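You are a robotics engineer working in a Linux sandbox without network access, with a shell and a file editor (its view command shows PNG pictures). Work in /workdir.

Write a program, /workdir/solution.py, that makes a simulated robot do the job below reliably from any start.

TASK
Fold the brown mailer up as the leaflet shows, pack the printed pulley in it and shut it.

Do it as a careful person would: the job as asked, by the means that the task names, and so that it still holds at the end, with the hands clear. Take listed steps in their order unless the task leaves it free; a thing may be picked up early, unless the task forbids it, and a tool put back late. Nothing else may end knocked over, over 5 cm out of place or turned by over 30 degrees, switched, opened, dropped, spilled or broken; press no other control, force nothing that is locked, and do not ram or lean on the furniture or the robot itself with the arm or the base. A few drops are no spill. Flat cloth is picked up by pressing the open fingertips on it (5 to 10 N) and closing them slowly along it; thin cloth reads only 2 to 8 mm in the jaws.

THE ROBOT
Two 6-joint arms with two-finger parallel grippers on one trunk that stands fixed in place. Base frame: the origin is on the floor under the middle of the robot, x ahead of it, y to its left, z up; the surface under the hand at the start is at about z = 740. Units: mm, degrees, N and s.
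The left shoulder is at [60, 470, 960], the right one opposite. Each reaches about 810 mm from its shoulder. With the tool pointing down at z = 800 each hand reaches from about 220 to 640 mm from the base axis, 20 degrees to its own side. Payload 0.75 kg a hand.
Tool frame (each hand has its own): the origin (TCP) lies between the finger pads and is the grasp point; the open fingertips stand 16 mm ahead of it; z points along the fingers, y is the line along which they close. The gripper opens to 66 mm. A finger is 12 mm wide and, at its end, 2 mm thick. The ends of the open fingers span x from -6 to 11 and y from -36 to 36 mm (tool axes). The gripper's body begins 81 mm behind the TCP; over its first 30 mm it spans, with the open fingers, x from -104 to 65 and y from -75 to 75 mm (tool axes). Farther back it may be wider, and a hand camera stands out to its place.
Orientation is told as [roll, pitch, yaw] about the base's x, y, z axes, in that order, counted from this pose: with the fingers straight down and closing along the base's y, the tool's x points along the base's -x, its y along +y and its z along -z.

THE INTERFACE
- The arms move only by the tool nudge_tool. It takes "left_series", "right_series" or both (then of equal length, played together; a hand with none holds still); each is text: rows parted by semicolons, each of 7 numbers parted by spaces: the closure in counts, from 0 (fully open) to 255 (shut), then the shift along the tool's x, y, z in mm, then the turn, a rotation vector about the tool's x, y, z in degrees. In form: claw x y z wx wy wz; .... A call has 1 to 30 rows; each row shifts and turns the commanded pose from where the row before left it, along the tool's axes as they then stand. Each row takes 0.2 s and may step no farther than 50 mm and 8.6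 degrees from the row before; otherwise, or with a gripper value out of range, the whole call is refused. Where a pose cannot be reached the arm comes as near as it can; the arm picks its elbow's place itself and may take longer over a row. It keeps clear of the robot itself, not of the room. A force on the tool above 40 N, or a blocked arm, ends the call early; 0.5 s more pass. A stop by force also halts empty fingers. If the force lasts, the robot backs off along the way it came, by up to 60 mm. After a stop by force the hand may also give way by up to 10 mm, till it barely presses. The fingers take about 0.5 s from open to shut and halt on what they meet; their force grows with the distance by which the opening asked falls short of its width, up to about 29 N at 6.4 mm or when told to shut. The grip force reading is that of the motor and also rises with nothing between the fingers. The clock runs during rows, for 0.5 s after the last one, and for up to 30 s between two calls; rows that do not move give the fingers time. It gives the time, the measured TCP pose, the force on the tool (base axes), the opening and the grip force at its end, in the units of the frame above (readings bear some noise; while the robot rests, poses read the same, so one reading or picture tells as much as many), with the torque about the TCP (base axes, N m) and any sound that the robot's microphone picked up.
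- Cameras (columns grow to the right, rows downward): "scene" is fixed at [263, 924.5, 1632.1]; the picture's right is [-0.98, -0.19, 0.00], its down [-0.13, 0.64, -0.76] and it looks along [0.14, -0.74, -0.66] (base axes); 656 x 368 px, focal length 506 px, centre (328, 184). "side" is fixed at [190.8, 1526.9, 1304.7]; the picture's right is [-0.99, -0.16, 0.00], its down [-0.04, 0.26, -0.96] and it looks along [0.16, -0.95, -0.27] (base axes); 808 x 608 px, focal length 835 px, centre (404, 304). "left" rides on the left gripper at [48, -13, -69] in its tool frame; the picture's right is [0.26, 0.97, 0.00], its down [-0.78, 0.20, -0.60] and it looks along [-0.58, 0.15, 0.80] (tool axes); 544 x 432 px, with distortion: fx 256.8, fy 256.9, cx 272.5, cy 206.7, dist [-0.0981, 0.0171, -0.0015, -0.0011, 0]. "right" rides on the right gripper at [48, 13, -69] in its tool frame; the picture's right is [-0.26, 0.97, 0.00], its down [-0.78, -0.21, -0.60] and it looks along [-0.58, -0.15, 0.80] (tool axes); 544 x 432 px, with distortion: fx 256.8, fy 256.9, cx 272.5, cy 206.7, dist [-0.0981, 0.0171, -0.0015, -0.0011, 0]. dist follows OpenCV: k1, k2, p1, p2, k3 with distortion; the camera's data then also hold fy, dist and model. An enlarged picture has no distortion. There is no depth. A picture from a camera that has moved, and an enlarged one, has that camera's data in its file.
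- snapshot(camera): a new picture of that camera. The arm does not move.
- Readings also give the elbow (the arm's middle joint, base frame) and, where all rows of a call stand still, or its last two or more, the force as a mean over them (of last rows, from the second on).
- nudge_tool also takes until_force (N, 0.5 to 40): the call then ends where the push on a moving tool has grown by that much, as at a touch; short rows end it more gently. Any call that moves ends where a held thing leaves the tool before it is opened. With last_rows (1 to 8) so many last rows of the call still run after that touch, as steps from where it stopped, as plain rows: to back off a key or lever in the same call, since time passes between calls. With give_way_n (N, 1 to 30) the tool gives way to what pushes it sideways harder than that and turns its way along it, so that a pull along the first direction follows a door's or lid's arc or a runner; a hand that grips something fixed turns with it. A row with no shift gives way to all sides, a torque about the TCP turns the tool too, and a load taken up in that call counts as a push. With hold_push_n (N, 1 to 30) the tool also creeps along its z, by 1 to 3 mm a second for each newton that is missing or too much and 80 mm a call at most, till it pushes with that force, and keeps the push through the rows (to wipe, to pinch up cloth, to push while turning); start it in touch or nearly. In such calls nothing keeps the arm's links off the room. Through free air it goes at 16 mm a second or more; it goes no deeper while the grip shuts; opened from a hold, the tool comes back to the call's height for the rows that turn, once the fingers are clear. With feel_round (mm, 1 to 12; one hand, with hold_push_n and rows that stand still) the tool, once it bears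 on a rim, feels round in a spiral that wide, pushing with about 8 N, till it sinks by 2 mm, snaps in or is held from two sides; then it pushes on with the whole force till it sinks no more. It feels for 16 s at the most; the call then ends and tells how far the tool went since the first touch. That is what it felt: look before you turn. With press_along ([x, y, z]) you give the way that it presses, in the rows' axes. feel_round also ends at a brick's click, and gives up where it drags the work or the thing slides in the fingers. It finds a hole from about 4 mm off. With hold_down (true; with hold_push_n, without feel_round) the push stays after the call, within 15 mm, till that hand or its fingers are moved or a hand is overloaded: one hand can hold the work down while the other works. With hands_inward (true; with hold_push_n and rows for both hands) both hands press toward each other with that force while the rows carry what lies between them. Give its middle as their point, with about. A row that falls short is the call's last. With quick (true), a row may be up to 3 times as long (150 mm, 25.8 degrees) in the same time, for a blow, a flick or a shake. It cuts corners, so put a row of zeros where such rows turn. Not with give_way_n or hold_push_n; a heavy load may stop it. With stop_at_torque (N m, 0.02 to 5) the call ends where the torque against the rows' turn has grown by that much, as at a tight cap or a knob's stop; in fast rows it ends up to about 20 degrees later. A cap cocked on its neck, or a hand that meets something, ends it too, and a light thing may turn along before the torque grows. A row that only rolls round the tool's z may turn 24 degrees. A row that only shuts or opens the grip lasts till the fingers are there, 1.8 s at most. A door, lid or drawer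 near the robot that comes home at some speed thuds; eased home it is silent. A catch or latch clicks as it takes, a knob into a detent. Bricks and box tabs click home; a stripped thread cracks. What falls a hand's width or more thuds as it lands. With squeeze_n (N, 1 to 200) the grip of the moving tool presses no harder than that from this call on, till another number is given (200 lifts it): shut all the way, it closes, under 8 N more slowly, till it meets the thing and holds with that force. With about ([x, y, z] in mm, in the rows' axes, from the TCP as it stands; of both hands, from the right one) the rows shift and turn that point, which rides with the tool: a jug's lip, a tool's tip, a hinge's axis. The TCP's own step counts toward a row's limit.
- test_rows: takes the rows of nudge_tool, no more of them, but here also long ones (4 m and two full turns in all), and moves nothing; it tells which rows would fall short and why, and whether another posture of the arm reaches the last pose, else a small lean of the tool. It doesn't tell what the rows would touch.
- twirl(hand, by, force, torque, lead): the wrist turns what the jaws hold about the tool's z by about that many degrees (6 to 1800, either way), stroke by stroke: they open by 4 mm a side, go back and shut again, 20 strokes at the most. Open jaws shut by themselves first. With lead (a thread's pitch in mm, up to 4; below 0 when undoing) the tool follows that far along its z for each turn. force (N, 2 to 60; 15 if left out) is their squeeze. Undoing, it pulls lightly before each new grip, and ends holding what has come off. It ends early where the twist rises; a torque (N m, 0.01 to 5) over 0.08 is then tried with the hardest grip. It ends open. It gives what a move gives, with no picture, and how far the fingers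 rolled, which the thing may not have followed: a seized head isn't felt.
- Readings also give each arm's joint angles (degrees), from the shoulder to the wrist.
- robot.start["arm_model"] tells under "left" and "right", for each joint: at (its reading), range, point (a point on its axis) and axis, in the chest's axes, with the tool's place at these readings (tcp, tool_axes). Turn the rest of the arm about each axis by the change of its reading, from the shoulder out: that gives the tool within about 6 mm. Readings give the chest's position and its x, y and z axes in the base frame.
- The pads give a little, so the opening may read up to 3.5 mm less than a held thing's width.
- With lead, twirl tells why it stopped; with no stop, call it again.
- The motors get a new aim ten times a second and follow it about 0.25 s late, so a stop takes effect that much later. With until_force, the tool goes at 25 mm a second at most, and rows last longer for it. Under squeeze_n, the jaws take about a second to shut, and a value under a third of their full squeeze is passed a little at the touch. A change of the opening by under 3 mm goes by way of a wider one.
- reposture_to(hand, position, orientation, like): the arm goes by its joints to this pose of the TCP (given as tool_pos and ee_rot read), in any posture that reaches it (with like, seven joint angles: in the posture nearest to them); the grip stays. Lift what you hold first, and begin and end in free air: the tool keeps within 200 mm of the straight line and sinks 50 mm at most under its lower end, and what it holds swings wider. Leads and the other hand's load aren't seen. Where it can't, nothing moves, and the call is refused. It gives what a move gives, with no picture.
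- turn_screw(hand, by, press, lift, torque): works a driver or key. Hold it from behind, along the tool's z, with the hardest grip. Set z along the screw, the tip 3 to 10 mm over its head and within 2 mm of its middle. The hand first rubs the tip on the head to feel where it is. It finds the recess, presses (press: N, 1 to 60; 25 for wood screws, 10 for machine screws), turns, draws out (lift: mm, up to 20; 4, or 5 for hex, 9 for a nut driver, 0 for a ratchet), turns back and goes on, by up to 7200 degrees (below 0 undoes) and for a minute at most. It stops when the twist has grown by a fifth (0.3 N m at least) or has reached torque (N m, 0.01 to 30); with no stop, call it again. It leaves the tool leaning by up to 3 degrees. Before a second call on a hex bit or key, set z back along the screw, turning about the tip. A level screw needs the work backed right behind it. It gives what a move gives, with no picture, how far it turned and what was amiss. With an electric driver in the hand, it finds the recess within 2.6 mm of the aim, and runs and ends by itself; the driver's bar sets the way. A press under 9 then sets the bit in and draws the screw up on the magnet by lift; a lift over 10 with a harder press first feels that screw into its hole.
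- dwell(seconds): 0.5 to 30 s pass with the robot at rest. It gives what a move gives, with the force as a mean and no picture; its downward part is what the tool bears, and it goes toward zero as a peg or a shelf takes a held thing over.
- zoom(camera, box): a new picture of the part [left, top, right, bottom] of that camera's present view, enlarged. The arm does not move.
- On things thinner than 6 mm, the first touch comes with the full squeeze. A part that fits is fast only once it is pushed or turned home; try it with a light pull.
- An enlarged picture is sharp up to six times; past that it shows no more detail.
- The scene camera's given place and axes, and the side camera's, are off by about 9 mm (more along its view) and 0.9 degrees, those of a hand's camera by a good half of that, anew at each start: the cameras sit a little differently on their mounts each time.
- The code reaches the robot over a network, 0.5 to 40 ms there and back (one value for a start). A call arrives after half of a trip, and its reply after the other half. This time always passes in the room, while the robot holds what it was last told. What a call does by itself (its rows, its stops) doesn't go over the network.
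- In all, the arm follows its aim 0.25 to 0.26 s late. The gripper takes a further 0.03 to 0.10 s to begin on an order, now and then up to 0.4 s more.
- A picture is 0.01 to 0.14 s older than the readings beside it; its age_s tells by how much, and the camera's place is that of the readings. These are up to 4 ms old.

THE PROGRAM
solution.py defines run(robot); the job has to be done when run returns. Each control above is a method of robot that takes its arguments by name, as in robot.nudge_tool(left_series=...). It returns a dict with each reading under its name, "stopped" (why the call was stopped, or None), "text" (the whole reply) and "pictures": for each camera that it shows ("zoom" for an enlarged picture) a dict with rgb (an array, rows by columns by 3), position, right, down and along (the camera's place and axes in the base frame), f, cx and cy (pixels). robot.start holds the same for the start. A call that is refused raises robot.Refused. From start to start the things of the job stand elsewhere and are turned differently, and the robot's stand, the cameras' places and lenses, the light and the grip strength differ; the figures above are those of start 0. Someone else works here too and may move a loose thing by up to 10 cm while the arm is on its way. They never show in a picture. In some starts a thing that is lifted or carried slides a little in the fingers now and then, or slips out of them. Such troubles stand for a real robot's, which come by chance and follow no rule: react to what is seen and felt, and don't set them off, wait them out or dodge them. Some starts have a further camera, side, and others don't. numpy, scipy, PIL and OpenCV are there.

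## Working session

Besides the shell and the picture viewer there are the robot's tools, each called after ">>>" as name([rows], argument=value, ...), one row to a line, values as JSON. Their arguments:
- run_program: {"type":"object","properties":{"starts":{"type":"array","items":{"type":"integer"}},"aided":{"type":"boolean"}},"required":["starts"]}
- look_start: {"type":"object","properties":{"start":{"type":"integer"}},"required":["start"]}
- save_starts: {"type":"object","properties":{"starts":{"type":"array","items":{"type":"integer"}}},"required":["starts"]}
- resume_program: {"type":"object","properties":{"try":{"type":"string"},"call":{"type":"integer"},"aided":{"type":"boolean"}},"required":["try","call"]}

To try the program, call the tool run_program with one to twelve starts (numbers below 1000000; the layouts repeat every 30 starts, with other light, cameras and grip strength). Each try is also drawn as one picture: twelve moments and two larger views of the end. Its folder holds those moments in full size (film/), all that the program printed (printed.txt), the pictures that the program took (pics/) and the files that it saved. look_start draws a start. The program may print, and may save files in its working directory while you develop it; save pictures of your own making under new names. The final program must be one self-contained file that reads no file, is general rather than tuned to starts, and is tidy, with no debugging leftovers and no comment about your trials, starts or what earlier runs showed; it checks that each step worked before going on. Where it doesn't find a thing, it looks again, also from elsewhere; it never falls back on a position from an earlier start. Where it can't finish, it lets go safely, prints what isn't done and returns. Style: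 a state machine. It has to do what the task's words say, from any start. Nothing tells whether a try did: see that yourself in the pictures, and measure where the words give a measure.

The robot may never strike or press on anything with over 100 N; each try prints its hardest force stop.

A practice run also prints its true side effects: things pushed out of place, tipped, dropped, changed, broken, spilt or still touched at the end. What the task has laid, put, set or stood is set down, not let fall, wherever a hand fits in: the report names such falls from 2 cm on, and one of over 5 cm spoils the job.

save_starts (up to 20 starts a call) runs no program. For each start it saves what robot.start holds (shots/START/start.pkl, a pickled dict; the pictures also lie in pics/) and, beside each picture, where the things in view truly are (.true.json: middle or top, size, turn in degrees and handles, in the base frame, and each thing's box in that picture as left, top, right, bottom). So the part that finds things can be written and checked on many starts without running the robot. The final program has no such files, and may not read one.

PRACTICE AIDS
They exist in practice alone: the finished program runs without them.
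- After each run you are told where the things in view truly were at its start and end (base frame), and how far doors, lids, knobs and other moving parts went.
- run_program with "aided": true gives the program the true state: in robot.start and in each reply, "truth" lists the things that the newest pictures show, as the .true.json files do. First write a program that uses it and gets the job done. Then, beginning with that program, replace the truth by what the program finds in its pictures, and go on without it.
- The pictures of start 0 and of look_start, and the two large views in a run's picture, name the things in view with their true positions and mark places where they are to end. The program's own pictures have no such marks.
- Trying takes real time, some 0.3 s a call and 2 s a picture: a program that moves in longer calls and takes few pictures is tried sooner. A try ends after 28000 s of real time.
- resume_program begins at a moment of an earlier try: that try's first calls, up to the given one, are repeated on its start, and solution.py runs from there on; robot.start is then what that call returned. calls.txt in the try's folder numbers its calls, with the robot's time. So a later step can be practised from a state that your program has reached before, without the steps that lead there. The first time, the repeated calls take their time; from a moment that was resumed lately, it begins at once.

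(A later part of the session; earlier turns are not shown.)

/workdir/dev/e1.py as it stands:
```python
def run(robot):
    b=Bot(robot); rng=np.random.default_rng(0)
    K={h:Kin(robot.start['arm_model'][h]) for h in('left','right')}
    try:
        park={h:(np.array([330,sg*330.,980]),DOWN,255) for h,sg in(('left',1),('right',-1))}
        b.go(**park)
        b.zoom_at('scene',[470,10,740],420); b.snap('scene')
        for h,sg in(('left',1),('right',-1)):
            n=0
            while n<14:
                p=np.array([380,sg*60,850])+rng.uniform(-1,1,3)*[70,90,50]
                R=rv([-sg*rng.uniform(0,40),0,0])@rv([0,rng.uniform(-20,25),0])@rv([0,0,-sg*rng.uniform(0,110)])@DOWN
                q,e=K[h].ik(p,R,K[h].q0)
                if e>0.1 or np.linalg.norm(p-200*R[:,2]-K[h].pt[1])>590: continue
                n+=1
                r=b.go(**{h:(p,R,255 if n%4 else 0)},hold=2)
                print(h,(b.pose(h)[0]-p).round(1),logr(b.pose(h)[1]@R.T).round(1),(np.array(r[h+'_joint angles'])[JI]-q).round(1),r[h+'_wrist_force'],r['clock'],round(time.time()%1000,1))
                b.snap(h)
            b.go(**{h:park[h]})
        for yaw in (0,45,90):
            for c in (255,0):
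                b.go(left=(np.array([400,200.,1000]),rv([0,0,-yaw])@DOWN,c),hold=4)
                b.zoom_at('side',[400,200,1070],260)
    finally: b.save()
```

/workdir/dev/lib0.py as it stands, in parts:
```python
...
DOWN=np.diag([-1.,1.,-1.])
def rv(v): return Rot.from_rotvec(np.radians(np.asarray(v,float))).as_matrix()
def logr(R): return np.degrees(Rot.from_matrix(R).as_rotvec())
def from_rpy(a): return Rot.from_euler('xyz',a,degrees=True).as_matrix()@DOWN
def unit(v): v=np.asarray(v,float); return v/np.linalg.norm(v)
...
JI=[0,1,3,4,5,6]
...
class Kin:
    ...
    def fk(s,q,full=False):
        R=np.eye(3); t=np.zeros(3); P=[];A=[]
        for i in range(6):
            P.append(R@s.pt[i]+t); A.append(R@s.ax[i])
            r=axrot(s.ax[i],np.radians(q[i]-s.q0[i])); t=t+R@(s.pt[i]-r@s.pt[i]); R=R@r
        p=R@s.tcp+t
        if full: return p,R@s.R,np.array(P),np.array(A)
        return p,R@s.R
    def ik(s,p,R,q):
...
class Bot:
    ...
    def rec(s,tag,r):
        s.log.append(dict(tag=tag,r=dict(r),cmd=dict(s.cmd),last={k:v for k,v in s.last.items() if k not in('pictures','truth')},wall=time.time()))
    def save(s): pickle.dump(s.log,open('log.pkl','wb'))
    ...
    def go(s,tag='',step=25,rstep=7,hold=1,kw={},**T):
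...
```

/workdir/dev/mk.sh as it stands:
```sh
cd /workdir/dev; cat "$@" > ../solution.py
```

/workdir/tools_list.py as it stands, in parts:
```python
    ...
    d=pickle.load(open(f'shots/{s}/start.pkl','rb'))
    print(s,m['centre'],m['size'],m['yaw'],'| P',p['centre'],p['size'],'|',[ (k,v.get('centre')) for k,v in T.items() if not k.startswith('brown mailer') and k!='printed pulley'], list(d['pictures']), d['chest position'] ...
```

View /workdir/pics/g.png

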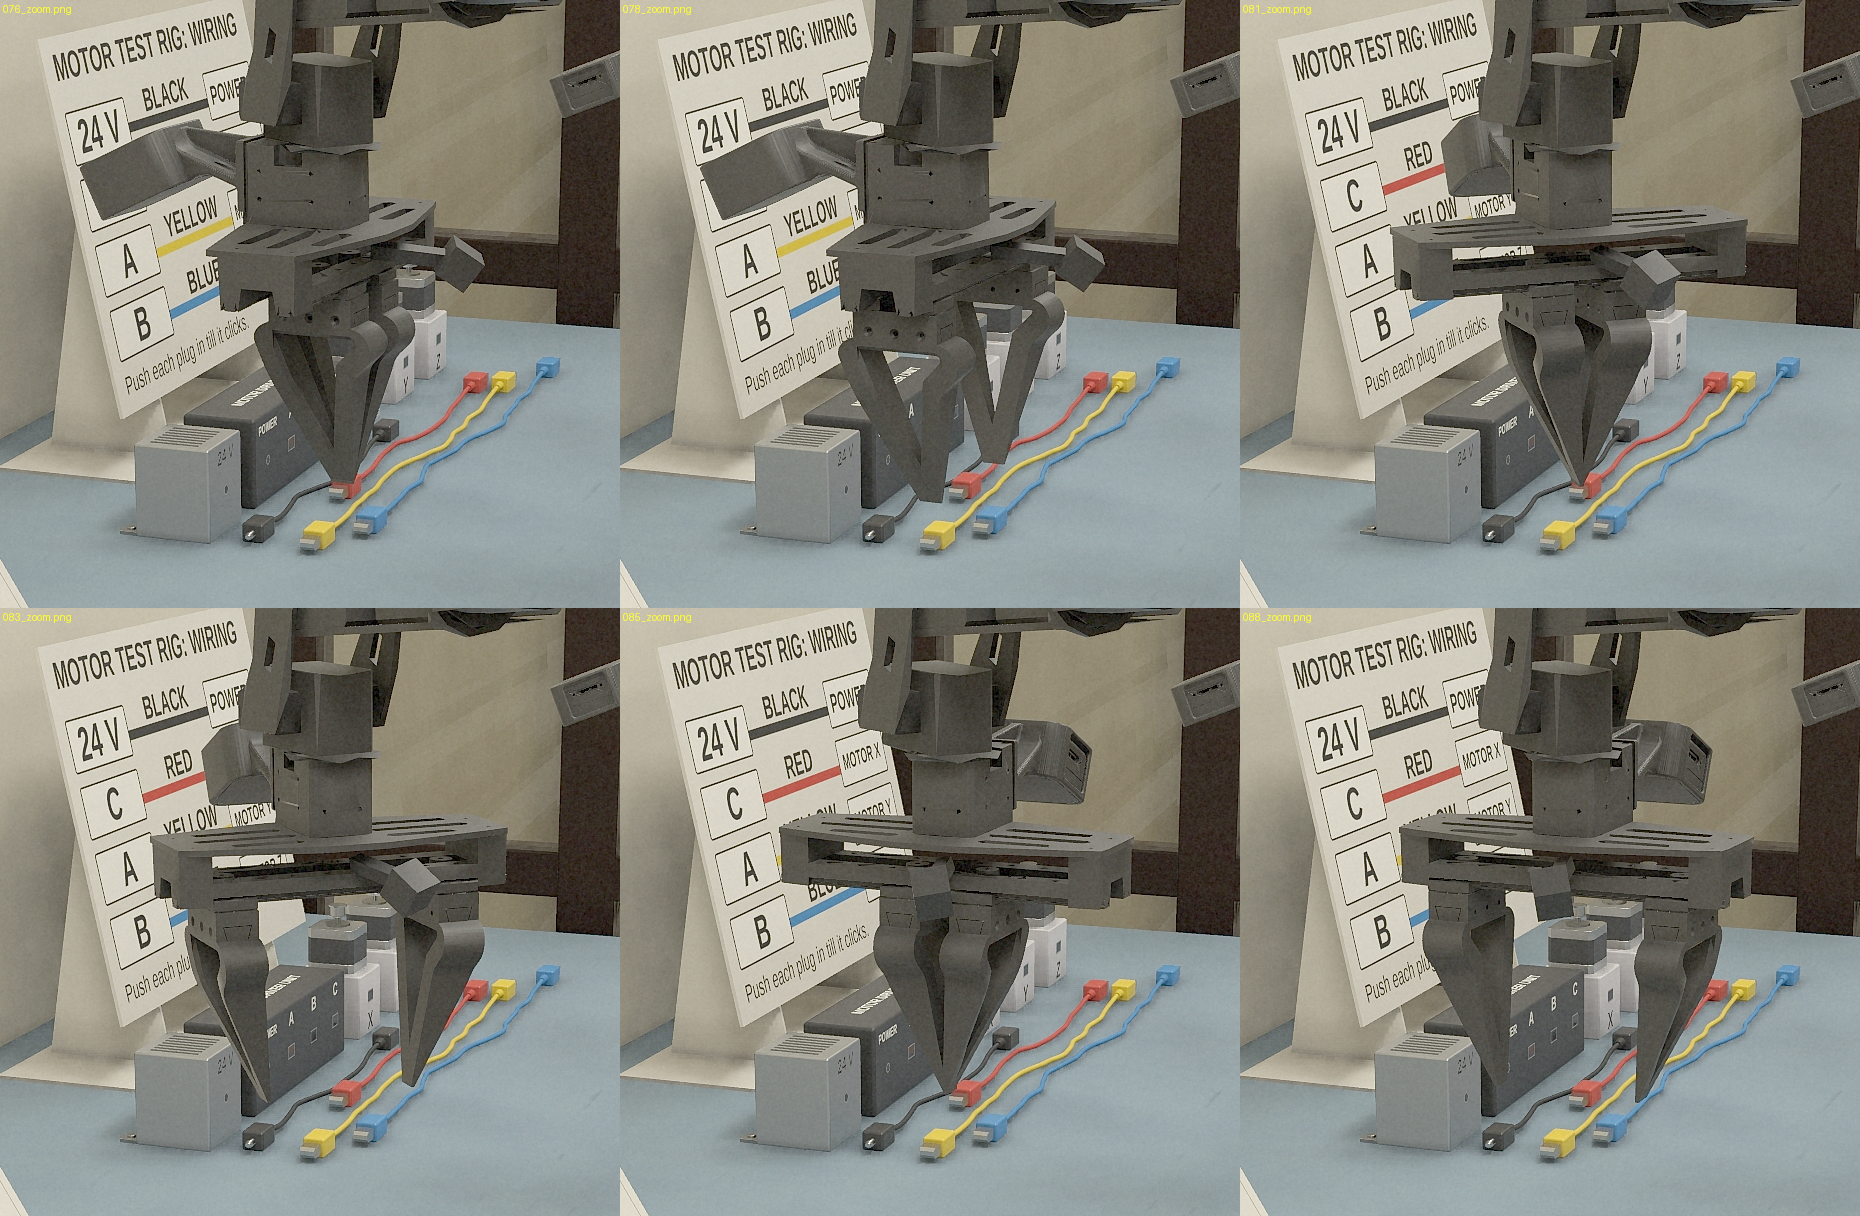

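View /workdir/pics/m.png

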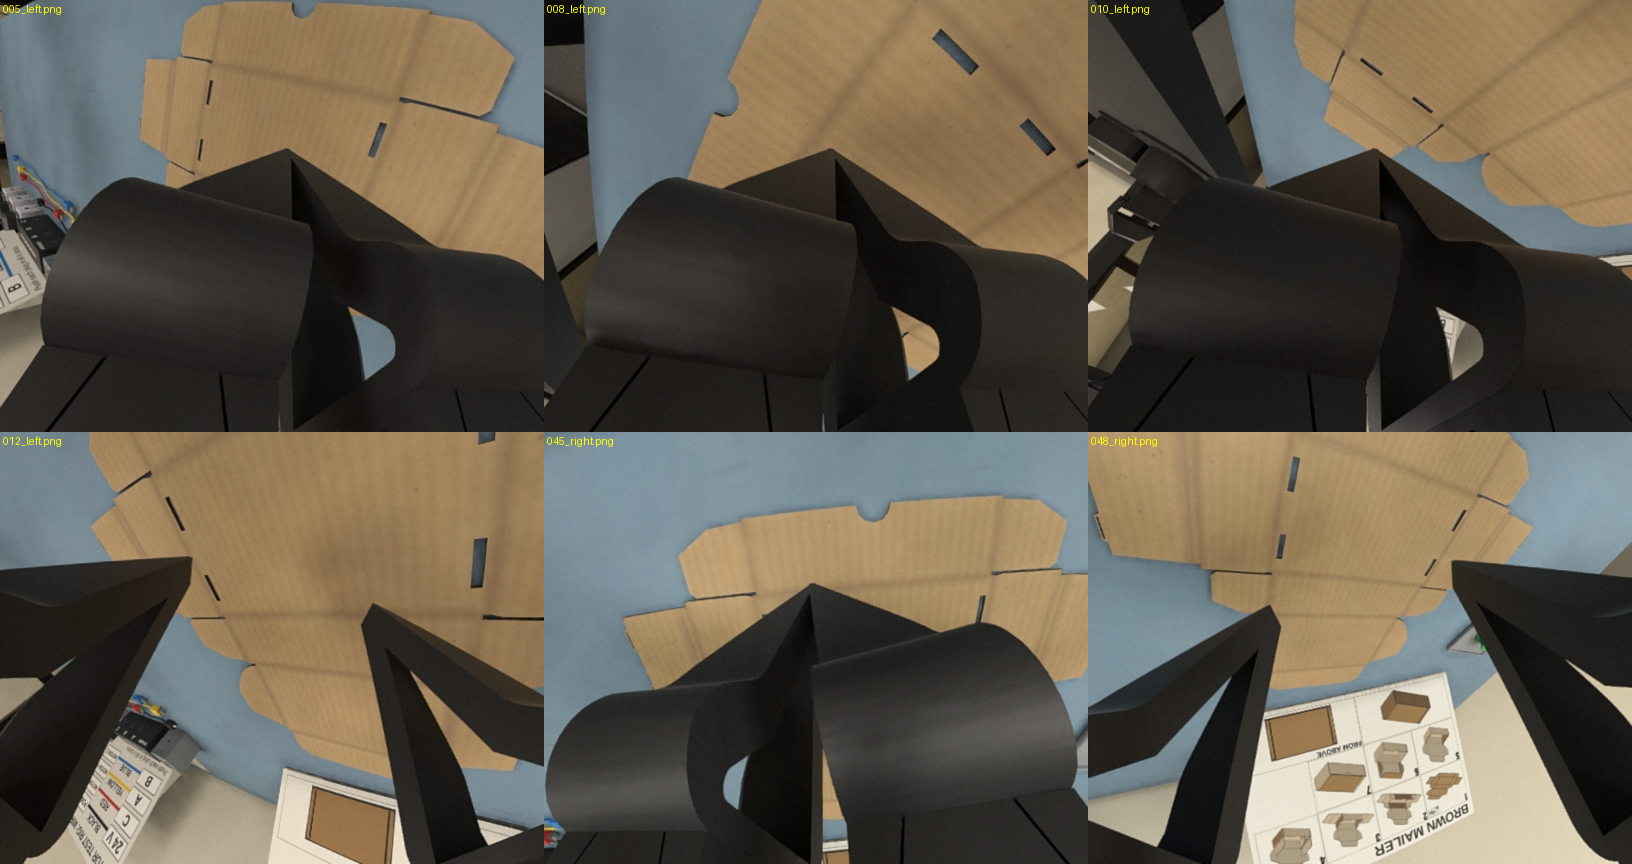

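```bash
cd /workdir/dev; cat > vis0.py <<'E'
def cam_R(c): return Rot.from_matrix(np.array([c['right'],c['down'],c['along']]).T).as_matrix()
def project(c,P,pos=None,R=None):
    pos=c['position'] if pos is None else pos; R=cam_R(c) if R is None else R
    d=(np.asarray(P,float)-pos)@R; z=np.maximum(d[...,2],1e-3); x=d[...,0]/z; y=d[...,1]/z
    if 'dist' in c:
        k1,k2,p1,p2,k3=c['dist']; r2=np.minimum(x*x+y*y,4); g=1+k1*r2+k2*r2**2+k3*r2**3
        x,y=x*g+2*p1*x*y+p2*(r2+2*x*x),y*g+p1*(r2+2*y*y)+2*p2*x*y
    return np.stack([c['cx']+c['f']*x-0.5,c['cy']+c.get('fy',c['f'])*y-0.5],-1)
E
cat > a1.py <<'E'
exec(open('lib0.py').read()); exec(open('vis0.py').read())
L=pickle.load(open('../runs/003_start1/log.pkl','rb'))
c=[l for l in L if l['tag'].startswith('zoom scene')][0]['r']['pictures']['zoom']
S=4
u,v=np.meshgrid(np.arange(-130,280,1/S),np.arange(220,-220,-1/S))
P=np.stack([u,v,0*u],-1)@rv([0,0,-5.65]).T+[393,17.6,742.7]
px=project(c,P).astype(np.float32)
im=cv2.remap(c['rgb'],px[...,0],px[...,1],cv2.INTER_CUBIC)[...,::-1].copy()
for a in range(-120,280,20):
    cv2.line(im,((a+130)*S,0),((a+130)*S,im.shape[0]),(255,255,255),1) if a%100==0 else None; cv2.putText(im,str(a),((a+130)*S,12),0,.4,(0,255,255))
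for a in range(-200,220,20):
    cv2.line(im,(0,(220-a)*S),(im.shape[1],(220-a)*S),(255,255,255),1) if a%100==0 else None; cv2.putText(im,str(a),(0,(220-a)*S),0,.4,(0,255,255))
cv2.imwrite('../pics/m.png',im)
E
python3 a1.py
```

```text
(no output)
```

View /workdir/pics/m.png

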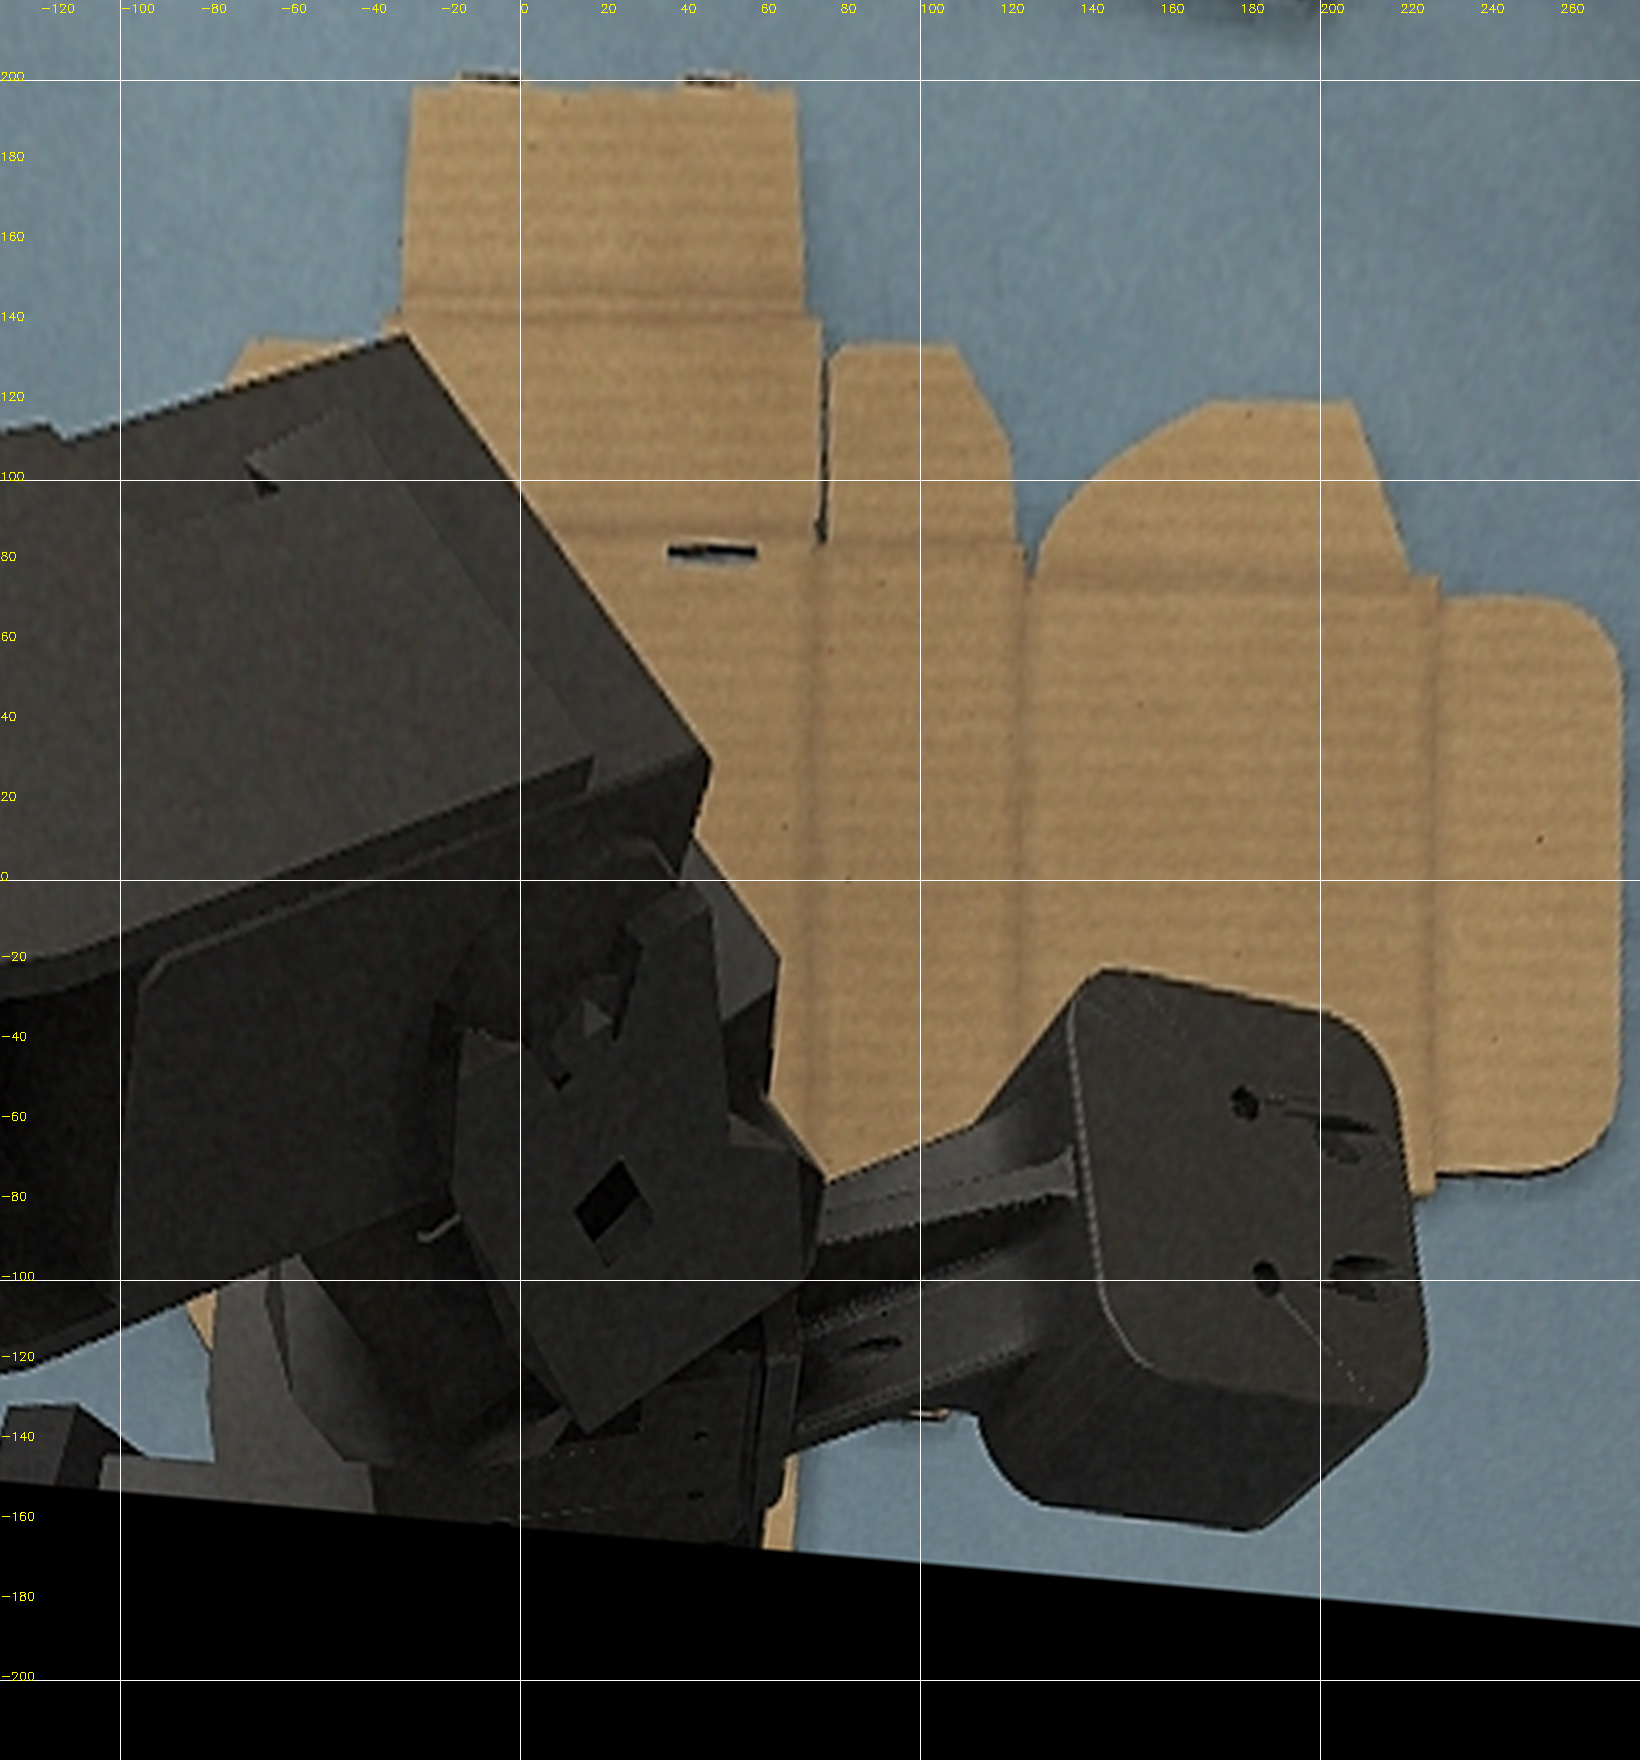

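```bash
cd /workdir/dev; cat >> vis0.py <<'E'
from scipy.optimize import least_squares
from scipy.ndimage import map_coordinates
TH=2.8
HALF=[(-97,0),(-98,4.5),(-101,8.3),(-107,10.3),(-107,85),(-105,85),(-103.5,112),(-90.5,136),(-62,136),(-58.3,132),(-56.5,87),(-55.5,88),(-55.5,141.3),(-51,141.3),(-50.5,148),(-48.5,200),(48.5,200),(50.5,148),(51,141.3),(55.5,141.3),(55.5,88),(56.5,87),(58.3,132),(62,136),(90.5,136),(103.5,112),(105,85),(107,85),(107,77.3),(110,77.3),(114.8,91),(123,101),(134,110),(155,121.5),(191,121.5),(205,77.3),(212,77.3),(212,72.5),(238,72.3),(247,70),(254,64.5),(258,58),(259,50),(259,0)]
OUT=np.array(HALF+[(u,-v) for u,v in HALF[-2:0:-1]],float)[::-1]
def samples(poly,step=4,margin=2):
    P=[];N=[];I=[]
    for i,(a,b) in enumerate(zip(poly,np.roll(poly,-1,0))):
        l=np.linalg.norm(b-a); d=(b-a)/l
        if l<4: continue
        for t in np.linspace(margin,l-margin,max(1,int(l/step))):
            p=a+d*t
            if 53<abs(p[0])<60 and 80<abs(p[1])<134: continue
            if abs(p[1])>198 and 15<abs(p[0])<42: continue
            P.append([*p,TH]);N.append([d[1],-d[0],0]);I.append(i)
    return np.array(P),np.array(N),np.array(I)
EP,EN,EI=samples(OUT)
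def brown(rgb):
    f=cv2.GaussianBlur(rgb.astype(np.float32),(0,0),0.7)
    b=f[...,0]-f[...,2]
    dark=cv2.dilate(cv2.morphologyEx((f.max(2)<75).astype(np.uint8),cv2.MORPH_OPEN,np.ones((7,7))),np.ones((9,9)))
    return b,dark
def fit_cam(c,pos,R,ranges=(40,25,15,8,4,3)):
    """camera pose in the blank frame"""
    B,dark=brown(c['rgb']); H,W=B.shape
    for rg in ranges:
        px=project(c,EP,pos,R); t=project(c,EP+np.cross(EN,[0,0,1])*.5,pos,R)-px
        n=np.stack([t[:,1],-t[:,0]],1); n/=np.linalg.norm(n,axis=1)[:,None]+1e-9
        n*=np.sign(((project(c,EP+EN*.5,pos,R)-px)*n).sum(1))[:,None]
        ok=(px[:,0]>4)&(px[:,0]<W-4)&(px[:,1]>4)&(px[:,1]<H-4)&(((EP-pos)@R)[:,2]>20)
        s=np.arange(-rg-1,rg+1.01,.5); Q=px[:,None]+n[:,None]*s[None,:,None]
        pr=map_coordinates(B,[Q[...,1],Q[...,0]],order=1,mode='nearest')
        pr=np.maximum(pr,0)
        g=(pr[:,:-4]-pr[:,4:]); ss=s[2:-2]; k=np.clip((g*(1-.4*np.abs(ss)/rg)).argmax(1),1,len(ss)-2); ar=np.arange(len(k))
        w=np.maximum(g-0.5*g[ar,k][:,None],0)*(np.abs(np.arange(len(ss))-k[:,None])<5); off=(w*ss).sum(1)/(w.sum(1)+1e-9)
        hit=px+n*off[:,None]; ok&=g[ar,k]>12
        ok&=map_coordinates(dark,[hit[:,1],hit[:,0]],order=0,mode='nearest')==0
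        def res(x): return ((project(c,EP[ok],pos+x[:3],rv(x[3:])@R)-hit[ok])*n[ok]).sum(1)
        o=least_squares(lambda x:np.r_[res(x),x[:3]*.02*rg,x[3:]*.04*rg],np.zeros(6),loss='cauchy',f_scale=rg/6)
        r=res(o.x); pos=pos+o.x[:3]; R=rv(o.x[3:])@R
    return pos,R,dict(P=EP[ok],hit=hit[ok],n=n[ok],r=r,idx=np.where(ok)[0])
E
cat > a2.py <<'E'
exec(open('lib0.py').read()); exec(open('vis0.py').read())
L=pickle.load(open('../runs/003_start1/log.pkl','rb'))
Rb=rv([0,0,-5.65]);pb=np.array([393,17.6,740])
D=[];ims=[]
for l in L:
    if l['tag'].split()[:2] in(['snap','left'],['snap','right']):
        h=l['tag'].split()[1]; c=l['r']['pictures'][h]
        pos,R,o=fit_cam(c,Rb.T@(c['position']-pb),Rb.T@cam_R(c))
        im=c['rgb'][...,::-1].copy()
        for p in project(c,EP,pos,R): cv2.circle(im,tuple(np.clip(p,-9,999).round().astype(int)),1,(0,0,255),-1)
        for p in o['hit']: cv2.circle(im,tuple(p.round().astype(int)),1,(0,255,0),-1)
        ims.append(im)
        pos=Rb@pos+pb;R=Rb@R; dR=R@cam_R(c).T
        tp=np.array(l['last'][h+'_tool_pos'])
        print(h,len(o['r']),np.median(np.abs(o['r'])).round(2),'cam',(pos-c['position']).round(1),logr(dR).round(1),'tcp',(pos+dR@(tp-c['position'])-tp).round(1),np.array(l['last'][h+'_joint angles'])[JI].round())
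        D.append((h,l,pos,R,o))
pickle.dump(D,open('D.pkl','wb'))
cv2.imwrite('../pics/m.png',np.vstack([np.hstack(ims[i:i+3]) for i in (0,15)]))
E
python3 a2.py
```

```text
left 117 0.25 cam [ 4.4 -0.  -2.3] [-2.1 -2.1 -4.5] tcp [ 3.9 -4.6  0.1] [32. 34. 90. 47. 61.  1.]
left 30 0.03 cam [ -3.4   5.8 -20.5] [-7.6  0.8 -2.6] tcp [ -6.8  -3.7 -14. ] [ 51.  45.  71.  12.  67. -25.]
left 133 0.14 cam [ 2.8 -5.6  1.3] [-1.1 -2.2 -4.7] tcp [-2.4 -7.1  3.2] [ 40.  34.  82.  45.  57. -59.]
left 129 0.13 cam [ 3.9 -3.1 -0.7] [-0.8 -1.5 -5. ] tcp [ 1.  -7.3  1.1] [ 43.  40.  83.  34.  45. -14.]
left 134 0.19 cam [ 6.9  0.3 -1.2] [-1.1  0.1 -5.2] tcp [ 3.4 -4.3 -0.6] [41. 24. 91. 16. 62. -3.]
left 124 0.1 cam [ 3.5 -5.7  2.1] [ 0.7 -1.9 -4.8] tcp [-1.4 -8.5  2.4] [ 47.  31.  96.  40.  24. -51.]
left 123 0.13 cam [ 6.4  3.3 -1.9] [-2.5  0.8 -4.9] tcp [ 4.6 -2.1 -1.9] [44. 28. 90. 21. 72. 28.]
left 145 0.1 cam [ 3.8 -0.2  0.3] [ 0.3 -1.9 -4.9] tcp [ 3.2 -5.   2.2] [54. 31. 93. 22. 26. 33.]
left 46 0.11 cam [ 3.9 -7.2  1.6] [ 0.8 -0.9 -5.5] tcp [-1.6 -9.4  1.2] [ 54.  38.  86.  14.  35. -28.]
left 44 0.19 cam [ 4.  -4.5 -0.8] [-0.6  1.2 -5.5] tcp [-2.5 -4.1 -0. ] [ 46.  28.  95.  10.  60. -61.]
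left 73 0.12 cam [-0.3 -6.1  0. ] [-0.2 -0.9 -5.2] tcp [-5.5 -4.7 -0. ] [ 39.  27.  97.  22.  55. -84.]
left 124 0.1 cam [ 2.6 -6.   0.2] [-0.1 -0.8 -5.2] tcp [-2.9 -6.8  0.5] [ 41.  40.  66.  19.  64. -53.]
left 195 0.11 cam [ 4.3 -5.8  2.7] [ 0.9 -2.  -4.9] tcp [-1.2 -8.3  2.7] [ 44.  17. 116.  56.  17. -82.]
left 80 0.16 cam [ 0.9 -5.1  1.1] [-1.8 -1.9 -4.6] tcp [-4.3 -3.3  2.4] [  26.   48.   76.   42.   73. -106.]
right 73 0.13 cam [ 0.6  3.3 -4.5] [ 0.4 -2.8  1.1] tcp [ 2.4  4.5 -1.9] [54. 30. 85. 30. 42. 10.]
right 82 0.13 cam [-3.9  9.5 -4.4] [ 0.6 -3.6  1. ] tcp [-2.2 10.  -3.5] [ 49.  49.  60.  17.  56. -61.]
right 128 0.2 cam [-4.   3.2 -9. ] [ 1.  -3.   1.5] tcp [ 0.4  5.4 -7.4] [56. 45. 62. 11. 81. 52.]
right 174 0.15 cam [-2.6  3.8 -5. ] [ 0.6 -3.6  1.8] tcp [-0.3  6.2 -1. ] [50. 20. 99. 12. 39. 18.]
right 102 0.22 cam [-3.3  5.  -7.2] [ 0.2 -3.9  1.5] tcp [-0.3  5.9 -5.2] [ 39.  41.  76.  15.  62. -29.]
right 67 0.16 cam [-4.1  6.2 -7.6] [ 0.1 -3.9  0.9] tcp [-1.   6.5 -6.9] [ 41.  51.  56.  24.  77. -36.]
right 92 0.26 cam [-4.8  5.4 -7.3] [-0.9 -3.6  0.5] tcp [-0.4  4.4 -6.3] [35. 48. 61. 31. 76.  6.]
right 112 0.15 cam [-1.9  7.5 -2.9] [-0.3 -3.8  1.3] tcp [-1.5  7.6 -2.4] [ 51.  41.  85.  38.  32. -68.]
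right 92 0.09 cam [-1.6  5.9 -2.6] [ 0.2 -3.6  1.9] tcp [-1.4  7.1 -0.4] [ 53.  24. 114.  30.  18. -50.]
right 69 0.17 cam [-5.4  3.9 -7.4] [ 0.4 -4.4  1.9] tcp [-1.4  5.9 -3.6] [42. 33. 75.  0. 69. -6.]
right 116 0.14 cam [-4.6 10.  -5.4] [ 1.2 -3.4  1.6] tcp [-3.1 11.7 -3. ] [ 57.  42.  61.  -0.  62. -36.]
right 144 0.11 cam [-1.8  0.6 -7.6] [-1.5 -3.6  0.9] tcp [ 0.4  0.3 -5.2] [ 39.  36.  93.  55.  32. -22.]
right 116 0.09 cam [-4.8  8.  -8. ] [-0.3 -3.5 -0.2] tcp [-2.7  7.9 -8.8] [ 38.  54.  50.  45.  76. -63.]
right 86 0.24 cam [-3.7  2.7 -9.7] [-0.8 -3.6  0.9] tcp [-0.   2.3 -8.1] [34. 42. 80. 35. 59. -6.]
```

View /workdir/pics/m.png

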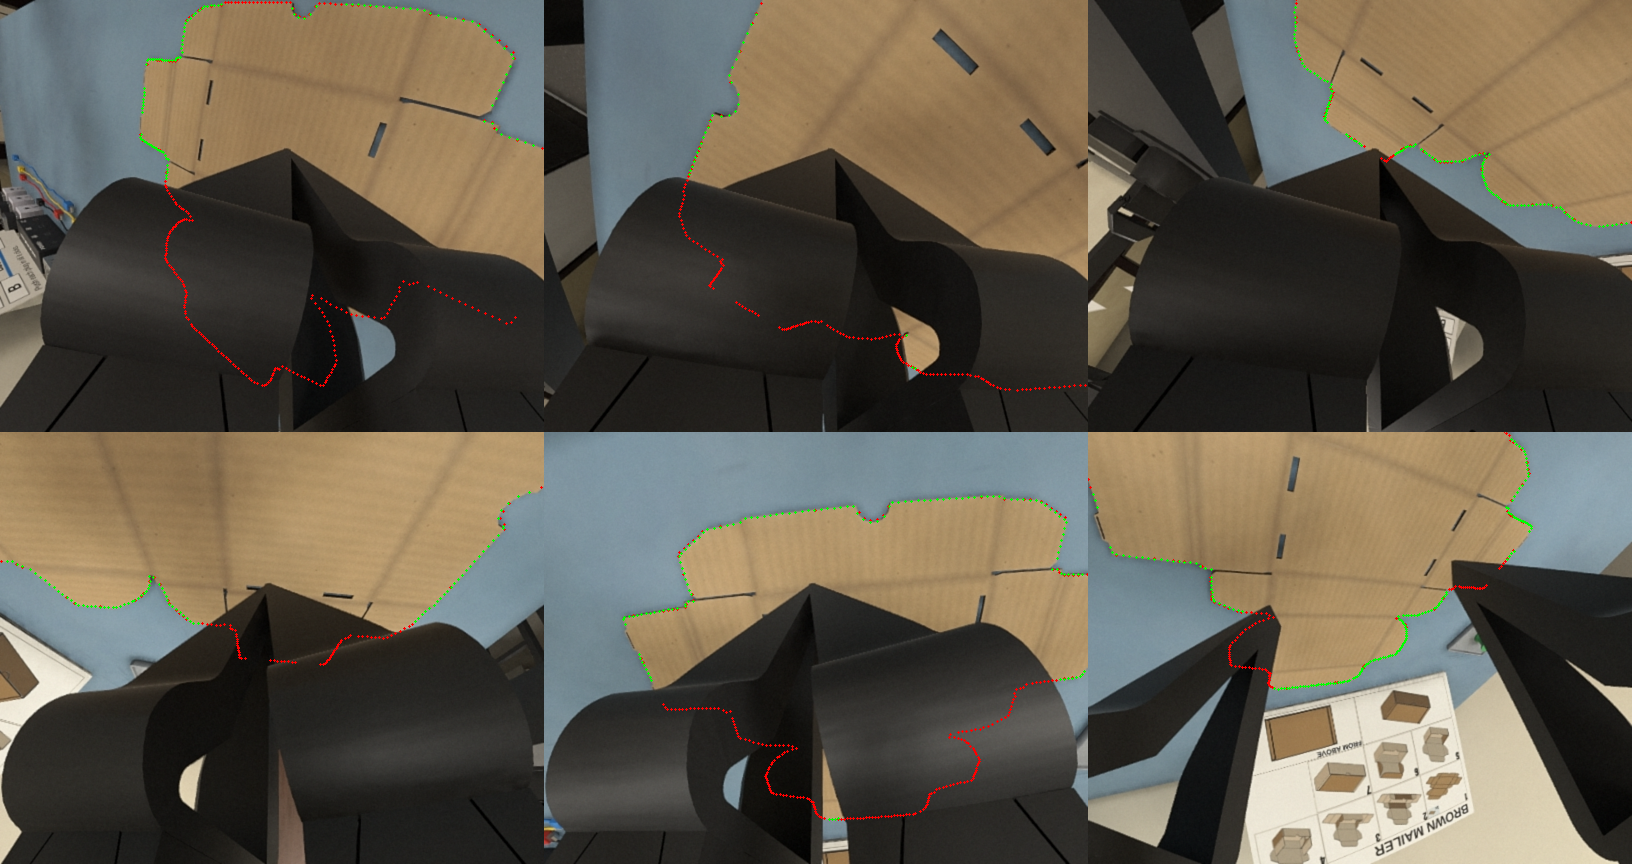

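```bash
cd /workdir/dev; cat > a3.py <<'E'
exec(open('lib0.py').read()); exec(open('vis0.py').read())
np.set_printoptions(suppress=True,linewidth=200)
L=pickle.load(open('../runs/003_start1/log.pkl','rb')); D=pickle.load(open('D.pkl','rb'))
Rb=rv([0,0,-5.65]);pb=np.array([393,17.6,740])
for h in('left','right'):
    K=Kin(L[0]['r']['arm_model'][h]); O=[]
    for hh,l,pos,R,o in D:
        if hh!=h: continue
        c=l['r']['pictures'][h]; q=np.array(l['last'][h+'_joint angles'])[JI]; tp=np.array(l['last'][h+'_tool_pos']); tR=from_rpy(l['last'][h+'_ee_rot'])
        p1,R1,P,A=K.fk(q,True); qc,_=K.ik(*l['cmd'][h],q)
        if len(O)<4: print((p1-tp).round(1),logr(R1@tR.T).round(2),(tR.T@(c['position']-tp)).round(1),logr(tR.T@cam_R(c)).round(2),l['last']['chest position'])
        com=[(P[1]+P[2])/2,(P[2]+P[3])/2,(P[3]+P[4])/2,(P[4]+P[5])/2,p1-R1@[10,0,100]]; m=[.8,.8,.3,.4,.7]
        g=np.array([sum(m[k]*9.81e-3*np.cross(com[k]-P[j],[0,0,-1])@A[j] for k in range(max(0,j-1),5)) for j in range(6)])
        O.append((c,q,tp,tR,g,o,qc-q,pos,R))
    def model(x,ob):
        c,q,tp,tR,g,o,dq,_,_=ob
        d=x[:6]+x[12:18]*g+x[18:24]*np.tanh(g/.03)+x[24:30]*np.tanh(dq/.15)+x[36:42]*(q-[45,35,85,25,55,-30])/57
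        p1,R1=K.fk(q); p2,R2=K.fk(q+d); dR=rv(x[33:36])@R2@R1.T
        p=tp+p2-p1; p=pb+rv(x[33:36])@(p-pb)+x[30:33]; Rt=dR@tR
        return p+dR@(c['position']-tp)+Rt@x[6:9], dR@cam_R(c)@rv(x[9:12])
    for name,sig in dict(off=[3,2,0,0,0,0,0],base=[3,2,0,0,0,2,0],grav=[3,2,1,0,0,0,0],gravsign=[3,2,1,1,0,0,0],lash=[3,2,1,1,1,0,0],scale=[3,2,1,0,0,0,1],allb=[3,2,1,1,1,2,1]).items():
        sg=np.repeat(sig,6).astype(float); on=sg>0
        def full(y): x=np.zeros(42); x[on]=y; return x
        def res(y):
            r=[y/sg[on]*.5]
            for ob in O:
                p,R=model(full(y),ob); o=ob[5]
                r.append(((project(ob[0],o['P']@Rb.T+pb,p,R)-o['hit'])*o['n']).sum(1)*(np.abs(o['r'])<1)*.3)
            return np.concatenate(r)
        s=least_squares(res,np.zeros(on.sum())); x=full(s.x)
        E=[]
        for ob in O:
            if len(ob[5]['r'])<60: continue
            p,R=model(x,ob); t=cam_R(ob[0]).T@(ob[2]-ob[0]['position']); E.append(np.r_[p+R@t-ob[7]-ob[8]@t,logr(R@ob[8].T)])
        print(h,name,'px rms',(np.sqrt(np.mean(s.fun**2))/.3).round(2),'tcp rms',np.sqrt(np.mean(np.square(E),0)).round(2)); print('   ',[list(map(float,r)) for r in x.reshape(-1,6).round(2)[np.array(sig)>0]])
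E
python3 a3.py
```

```text
[ 0.2  0.3 -0.1] [ 0.03 -0.03  0.02] [ 47.4 -12.9 -69.4] [-31.17 -24.09  72.35] [0.0, 0.2, 959.9]
[-0.3 -0.1  0.2] [ 0.02  0.04 -0.06] [ 47.5 -12.5 -69.7] [-31.18 -24.02  72.36] [0.0, 0.2, 959.9]
[-0.1  0.2 -0.4] [ 0.06  0.05 -0.04] [ 47.5 -12.6 -69.2] [-31.22 -24.03  72.41] [0.0, 0.2, 959.9]
[0.4 0.2 0.2] [ 0.   -0.03  0.08] [ 47.3 -12.4 -69.2] [-31.26 -24.05  72.36] [0.0, 0.2, 959.9]
left off px rms 0.73 tcp rms [1.21 1.07 0.62 0.15 0.44 0.12]
    [[0.19, 0.23, -0.64, -0.16, 0.7, -2.74], [-3.64, 0.49, 1.38, 0.23, -1.75, 1.33]]
left base px rms 0.48 tcp rms [0.84 0.94 0.28 0.17 0.29 0.14]
    [[0.2, -0.5, -0.57, -0.2, 0.66, -3.14], [-4.56, 0.43, 2.66, 0.31, -1.51, 1.16], [-2.03, 2.63, -5.53, 0.17, 0.8, 0.01]]
left grav px rms 0.61 tcp rms [1.05 0.89 0.62 0.12 0.36 0.16]
    [[0.11, -0.05, 0.09, 0.12, 0.79, -3.0], [-4.19, 0.7, 2.06, 0.32, -1.66, 1.16], [0.0, 0.02, -0.16, 0.86, 0.12, -0.45]]
left gravsign px rms 0.61 tcp rms [1.06 0.88 0.61 0.12 0.37 0.17]
    [[0.12, -0.05, 0.02, 0.26, 0.78, -2.95], [-4.18, 0.79, 2.07, 0.32, -1.69, 1.17], [-0.0, 0.02, -0.14, 0.84, 0.21, -0.21], [0.0, -0.01, 0.0, 0.16, -0.03, -0.06]]
left lash px rms 0.58 tcp rms [0.98 0.75 0.55 0.13 0.34 0.18]
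    [[0.08, -0.09, 0.13, 0.17, 0.79, -3.0], [-4.58, 0.94, 2.37, 0.37, -1.7, 1.18], [-0.0, 0.01, -0.14, 0.8, 0.3, -0.19], [-0.0, -0.01, 0.01, 0.18, -0.02, -0.05], [0.02, -0.01, -0.02, 0.18, 0.07, 0.03]]
left scale px rms 0.48 tcp rms [1.08 0.64 0.64 0.16 0.36 0.16]
    [[0.17, -0.02, 0.0, -0.04, 0.83, -3.29], [-4.44, 0.9, 2.06, 0.31, -1.51, 0.81], [-0.0, 0.02, -0.15, 0.55, 0.3, -0.16], [0.47, 0.18, 0.23, 0.1, 0.36, -0.01]]
left allb px rms 0.38 tcp rms [0.89 0.69 0.39 0.17 0.3  0.15]
    [[0.19, -0.89, -0.08, -0.56, 0.71, -2.85], [-4.66, 0.46, 2.76, 0.32, -1.54, 1.16], [-0.0, 0.09, -0.08, -0.23, 0.21, -0.02], [0.0, -0.1, -0.01, -0.04, -0.01, -0.03], [-0.02, 0.01, 0.01, 0.15, -0.06, 0.01], [0.09, -0.17, -0.66, -0.3, 0.34, -0.13], [0.43, -0.21, 0.25, -0.3, 0.31, -0.0]]
[ 0.1 -0.   0.3] [-0.01 -0.02 -0.02] [ 46.8  13.2 -70. ] [-25.57 -33.38 100.75] [0.0, 0.2, 959.9]
[ 0.7 -0.2  0.2] [ 0.03 -0.05 -0.01] [ 47.3  11.8 -70. ] [-25.68 -33.22 100.73] [0.0, 0.2, 959.9]
[-0.1 -0.4 -0.5] [-0.13 -0.    0.09] [ 47.4  12.7 -70.4] [-25.67 -33.45 100.64] [0.0, 0.2, 959.9]
[-0.3  0.   0. ] [-0.09  0.07  0.09] [ 46.5  12.9 -70.1] [-25.56 -33.33 100.67] [0.0, 0.2, 959.9]
right off px rms 1.02 tcp rms [1.44 1.77 0.91 0.21 0.41 0.26]
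    [[1.13, -0.71, 1.44, -2.01, -3.23, -1.04], [-0.65, 1.07, 4.11, -0.42, -0.44, 0.4]]
right base px rms 0.51 tcp rms [1.16 0.62 1.17 0.25 0.45 0.13]
    [[1.2, 0.11, 0.14, -1.93, -2.76, -1.48], [-3.16, -1.49, 2.69, 0.03, -0.17, 0.51], [-2.76, -3.78, -0.61, -0.15, -0.29, -0.79]]
right grav px rms 0.86 tcp rms [1.32 1.54 0.87 0.21 0.43 0.21]
    [[1.05, -2.02, 2.29, -1.78, -3.24, -0.9], [-1.87, 0.25, 6.72, -0.21, -0.28, 0.26], [-0.0, 0.07, -0.09, 0.8, 0.25, 0.29]]
right gravsign px rms 0.85 tcp rms [1.34 1.53 0.87 0.22 0.41 0.23]
    [[1.04, -1.8, 2.07, -1.92, -3.26, -0.86], [-1.93, 0.28, 6.71, -0.2, -0.23, 0.2], [0.0, 0.07, -0.09, 0.89, 0.39, -0.02], [0.0, -0.2, 0.23, -0.17, -0.04, 0.06]]
right lash px rms 0.74 tcp rms [1.45 1.33 0.93 0.24 0.46 0.2 ]
    [[1.07, -1.46, 1.78, -1.96, -3.1, -0.81], [-2.11, 0.17, 6.58, -0.11, -0.18, 0.3], [-0.0, 0.04, -0.01, 0.92, -0.22, 0.03], [-0.0, -0.16, 0.2, -0.13, 0.02, -0.09], [0.06, 0.06, 0.05, -0.02, 0.24, 0.1]]
right scale px rms 0.72 tcp rms [1.42 1.27 0.91 0.22 0.45 0.2 ]
    [[0.99, -2.51, 2.29, -1.99, -3.19, -0.63], [-2.17, 0.24, 7.87, -0.07, -0.04, 0.07], [-0.0, 0.11, -0.05, 0.31, -0.27, -0.73], [0.55, -0.19, 0.06, -0.24, -0.07, 0.11]]
right allb px rms 0.45 tcp rms [1.24 0.56 1.12 0.24 0.49 0.13]
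    [[1.16, -0.93, 0.45, -2.14, -2.43, -1.25], [-3.17, -1.45, 2.81, 0.06, -0.07, 0.39], [-0.0, 0.09, -0.04, -0.15, -0.0, 0.06], [0.0, -0.1, 0.05, -0.11, -0.06, 0.03], [-0.0, 0.02, -0.01, -0.04, 0.15, 0.04], [-1.92, -2.6, -1.31, -0.05, -0.31, -0.77], [0.28, -0.09, 0.35, -0.3, 0.2, 0.01]]
```

```bash
cd /workdir/dev; cat > e2.py <<'E'
def run(robot):
    b=Bot(robot); rng=np.random.default_rng(0)
    K={h:Kin(robot.start['arm_model'][h]) for h in('left','right')}
    try:
        for n in range(14):
            T={}
            for h,sg in(('left',1),('right',-1)):
              while True:
                p=np.array([380,sg*150,880])+rng.uniform(-1,1,3)*[110,40,80]
                R=rv([-sg*rng.uniform(10,60),0,0])@rv([0,rng.uniform(-25,25),0])@rv([0,0,-sg*rng.uniform(-100,110)])@DOWN
                q,e=K[h].ik(p,R,K[h].q0)
                if e>0.1 or np.linalg.norm(p-200*R[:,2]-K[h].pt[1])>590 or q[4]<20 or abs(q[5])>140: continue
                if np.linalg.norm(logr(R@b.cmd[h][1].T))>120: continue
                T[h]=(p,R,255); break
            b.go(**T,hold=1)
            for k in range(6):
                st=[2,5,10][k%3]
                b.go(**{h:(b.cmd[h][0]+unit(rng.normal(size=3))*st*1.5,rv(rng.normal(size=3)*st*.3)@b.cmd[h][1]) for h in T},step=3,hold=0)
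        b.go(left=([330,300,950],DOWN),right=([330,-300,950],DOWN))
        # stiffness: press the table
        R=rv([20,0,0])@DOWN
        b.go(right=([450,-200,790],R))
        for z in list(range(786,725,-4))+list(range(730,790,4)):
            r=b.go(right=([450,-200,z],R),hold=0,tag='press'); print(z,r['right_tool_pos'],r['right_wrist_force'],r['right_torque'],r['clock'])
    finally: b.save()
E
sh mk.sh lib0.py e2.py
```

```text
(no output)
```

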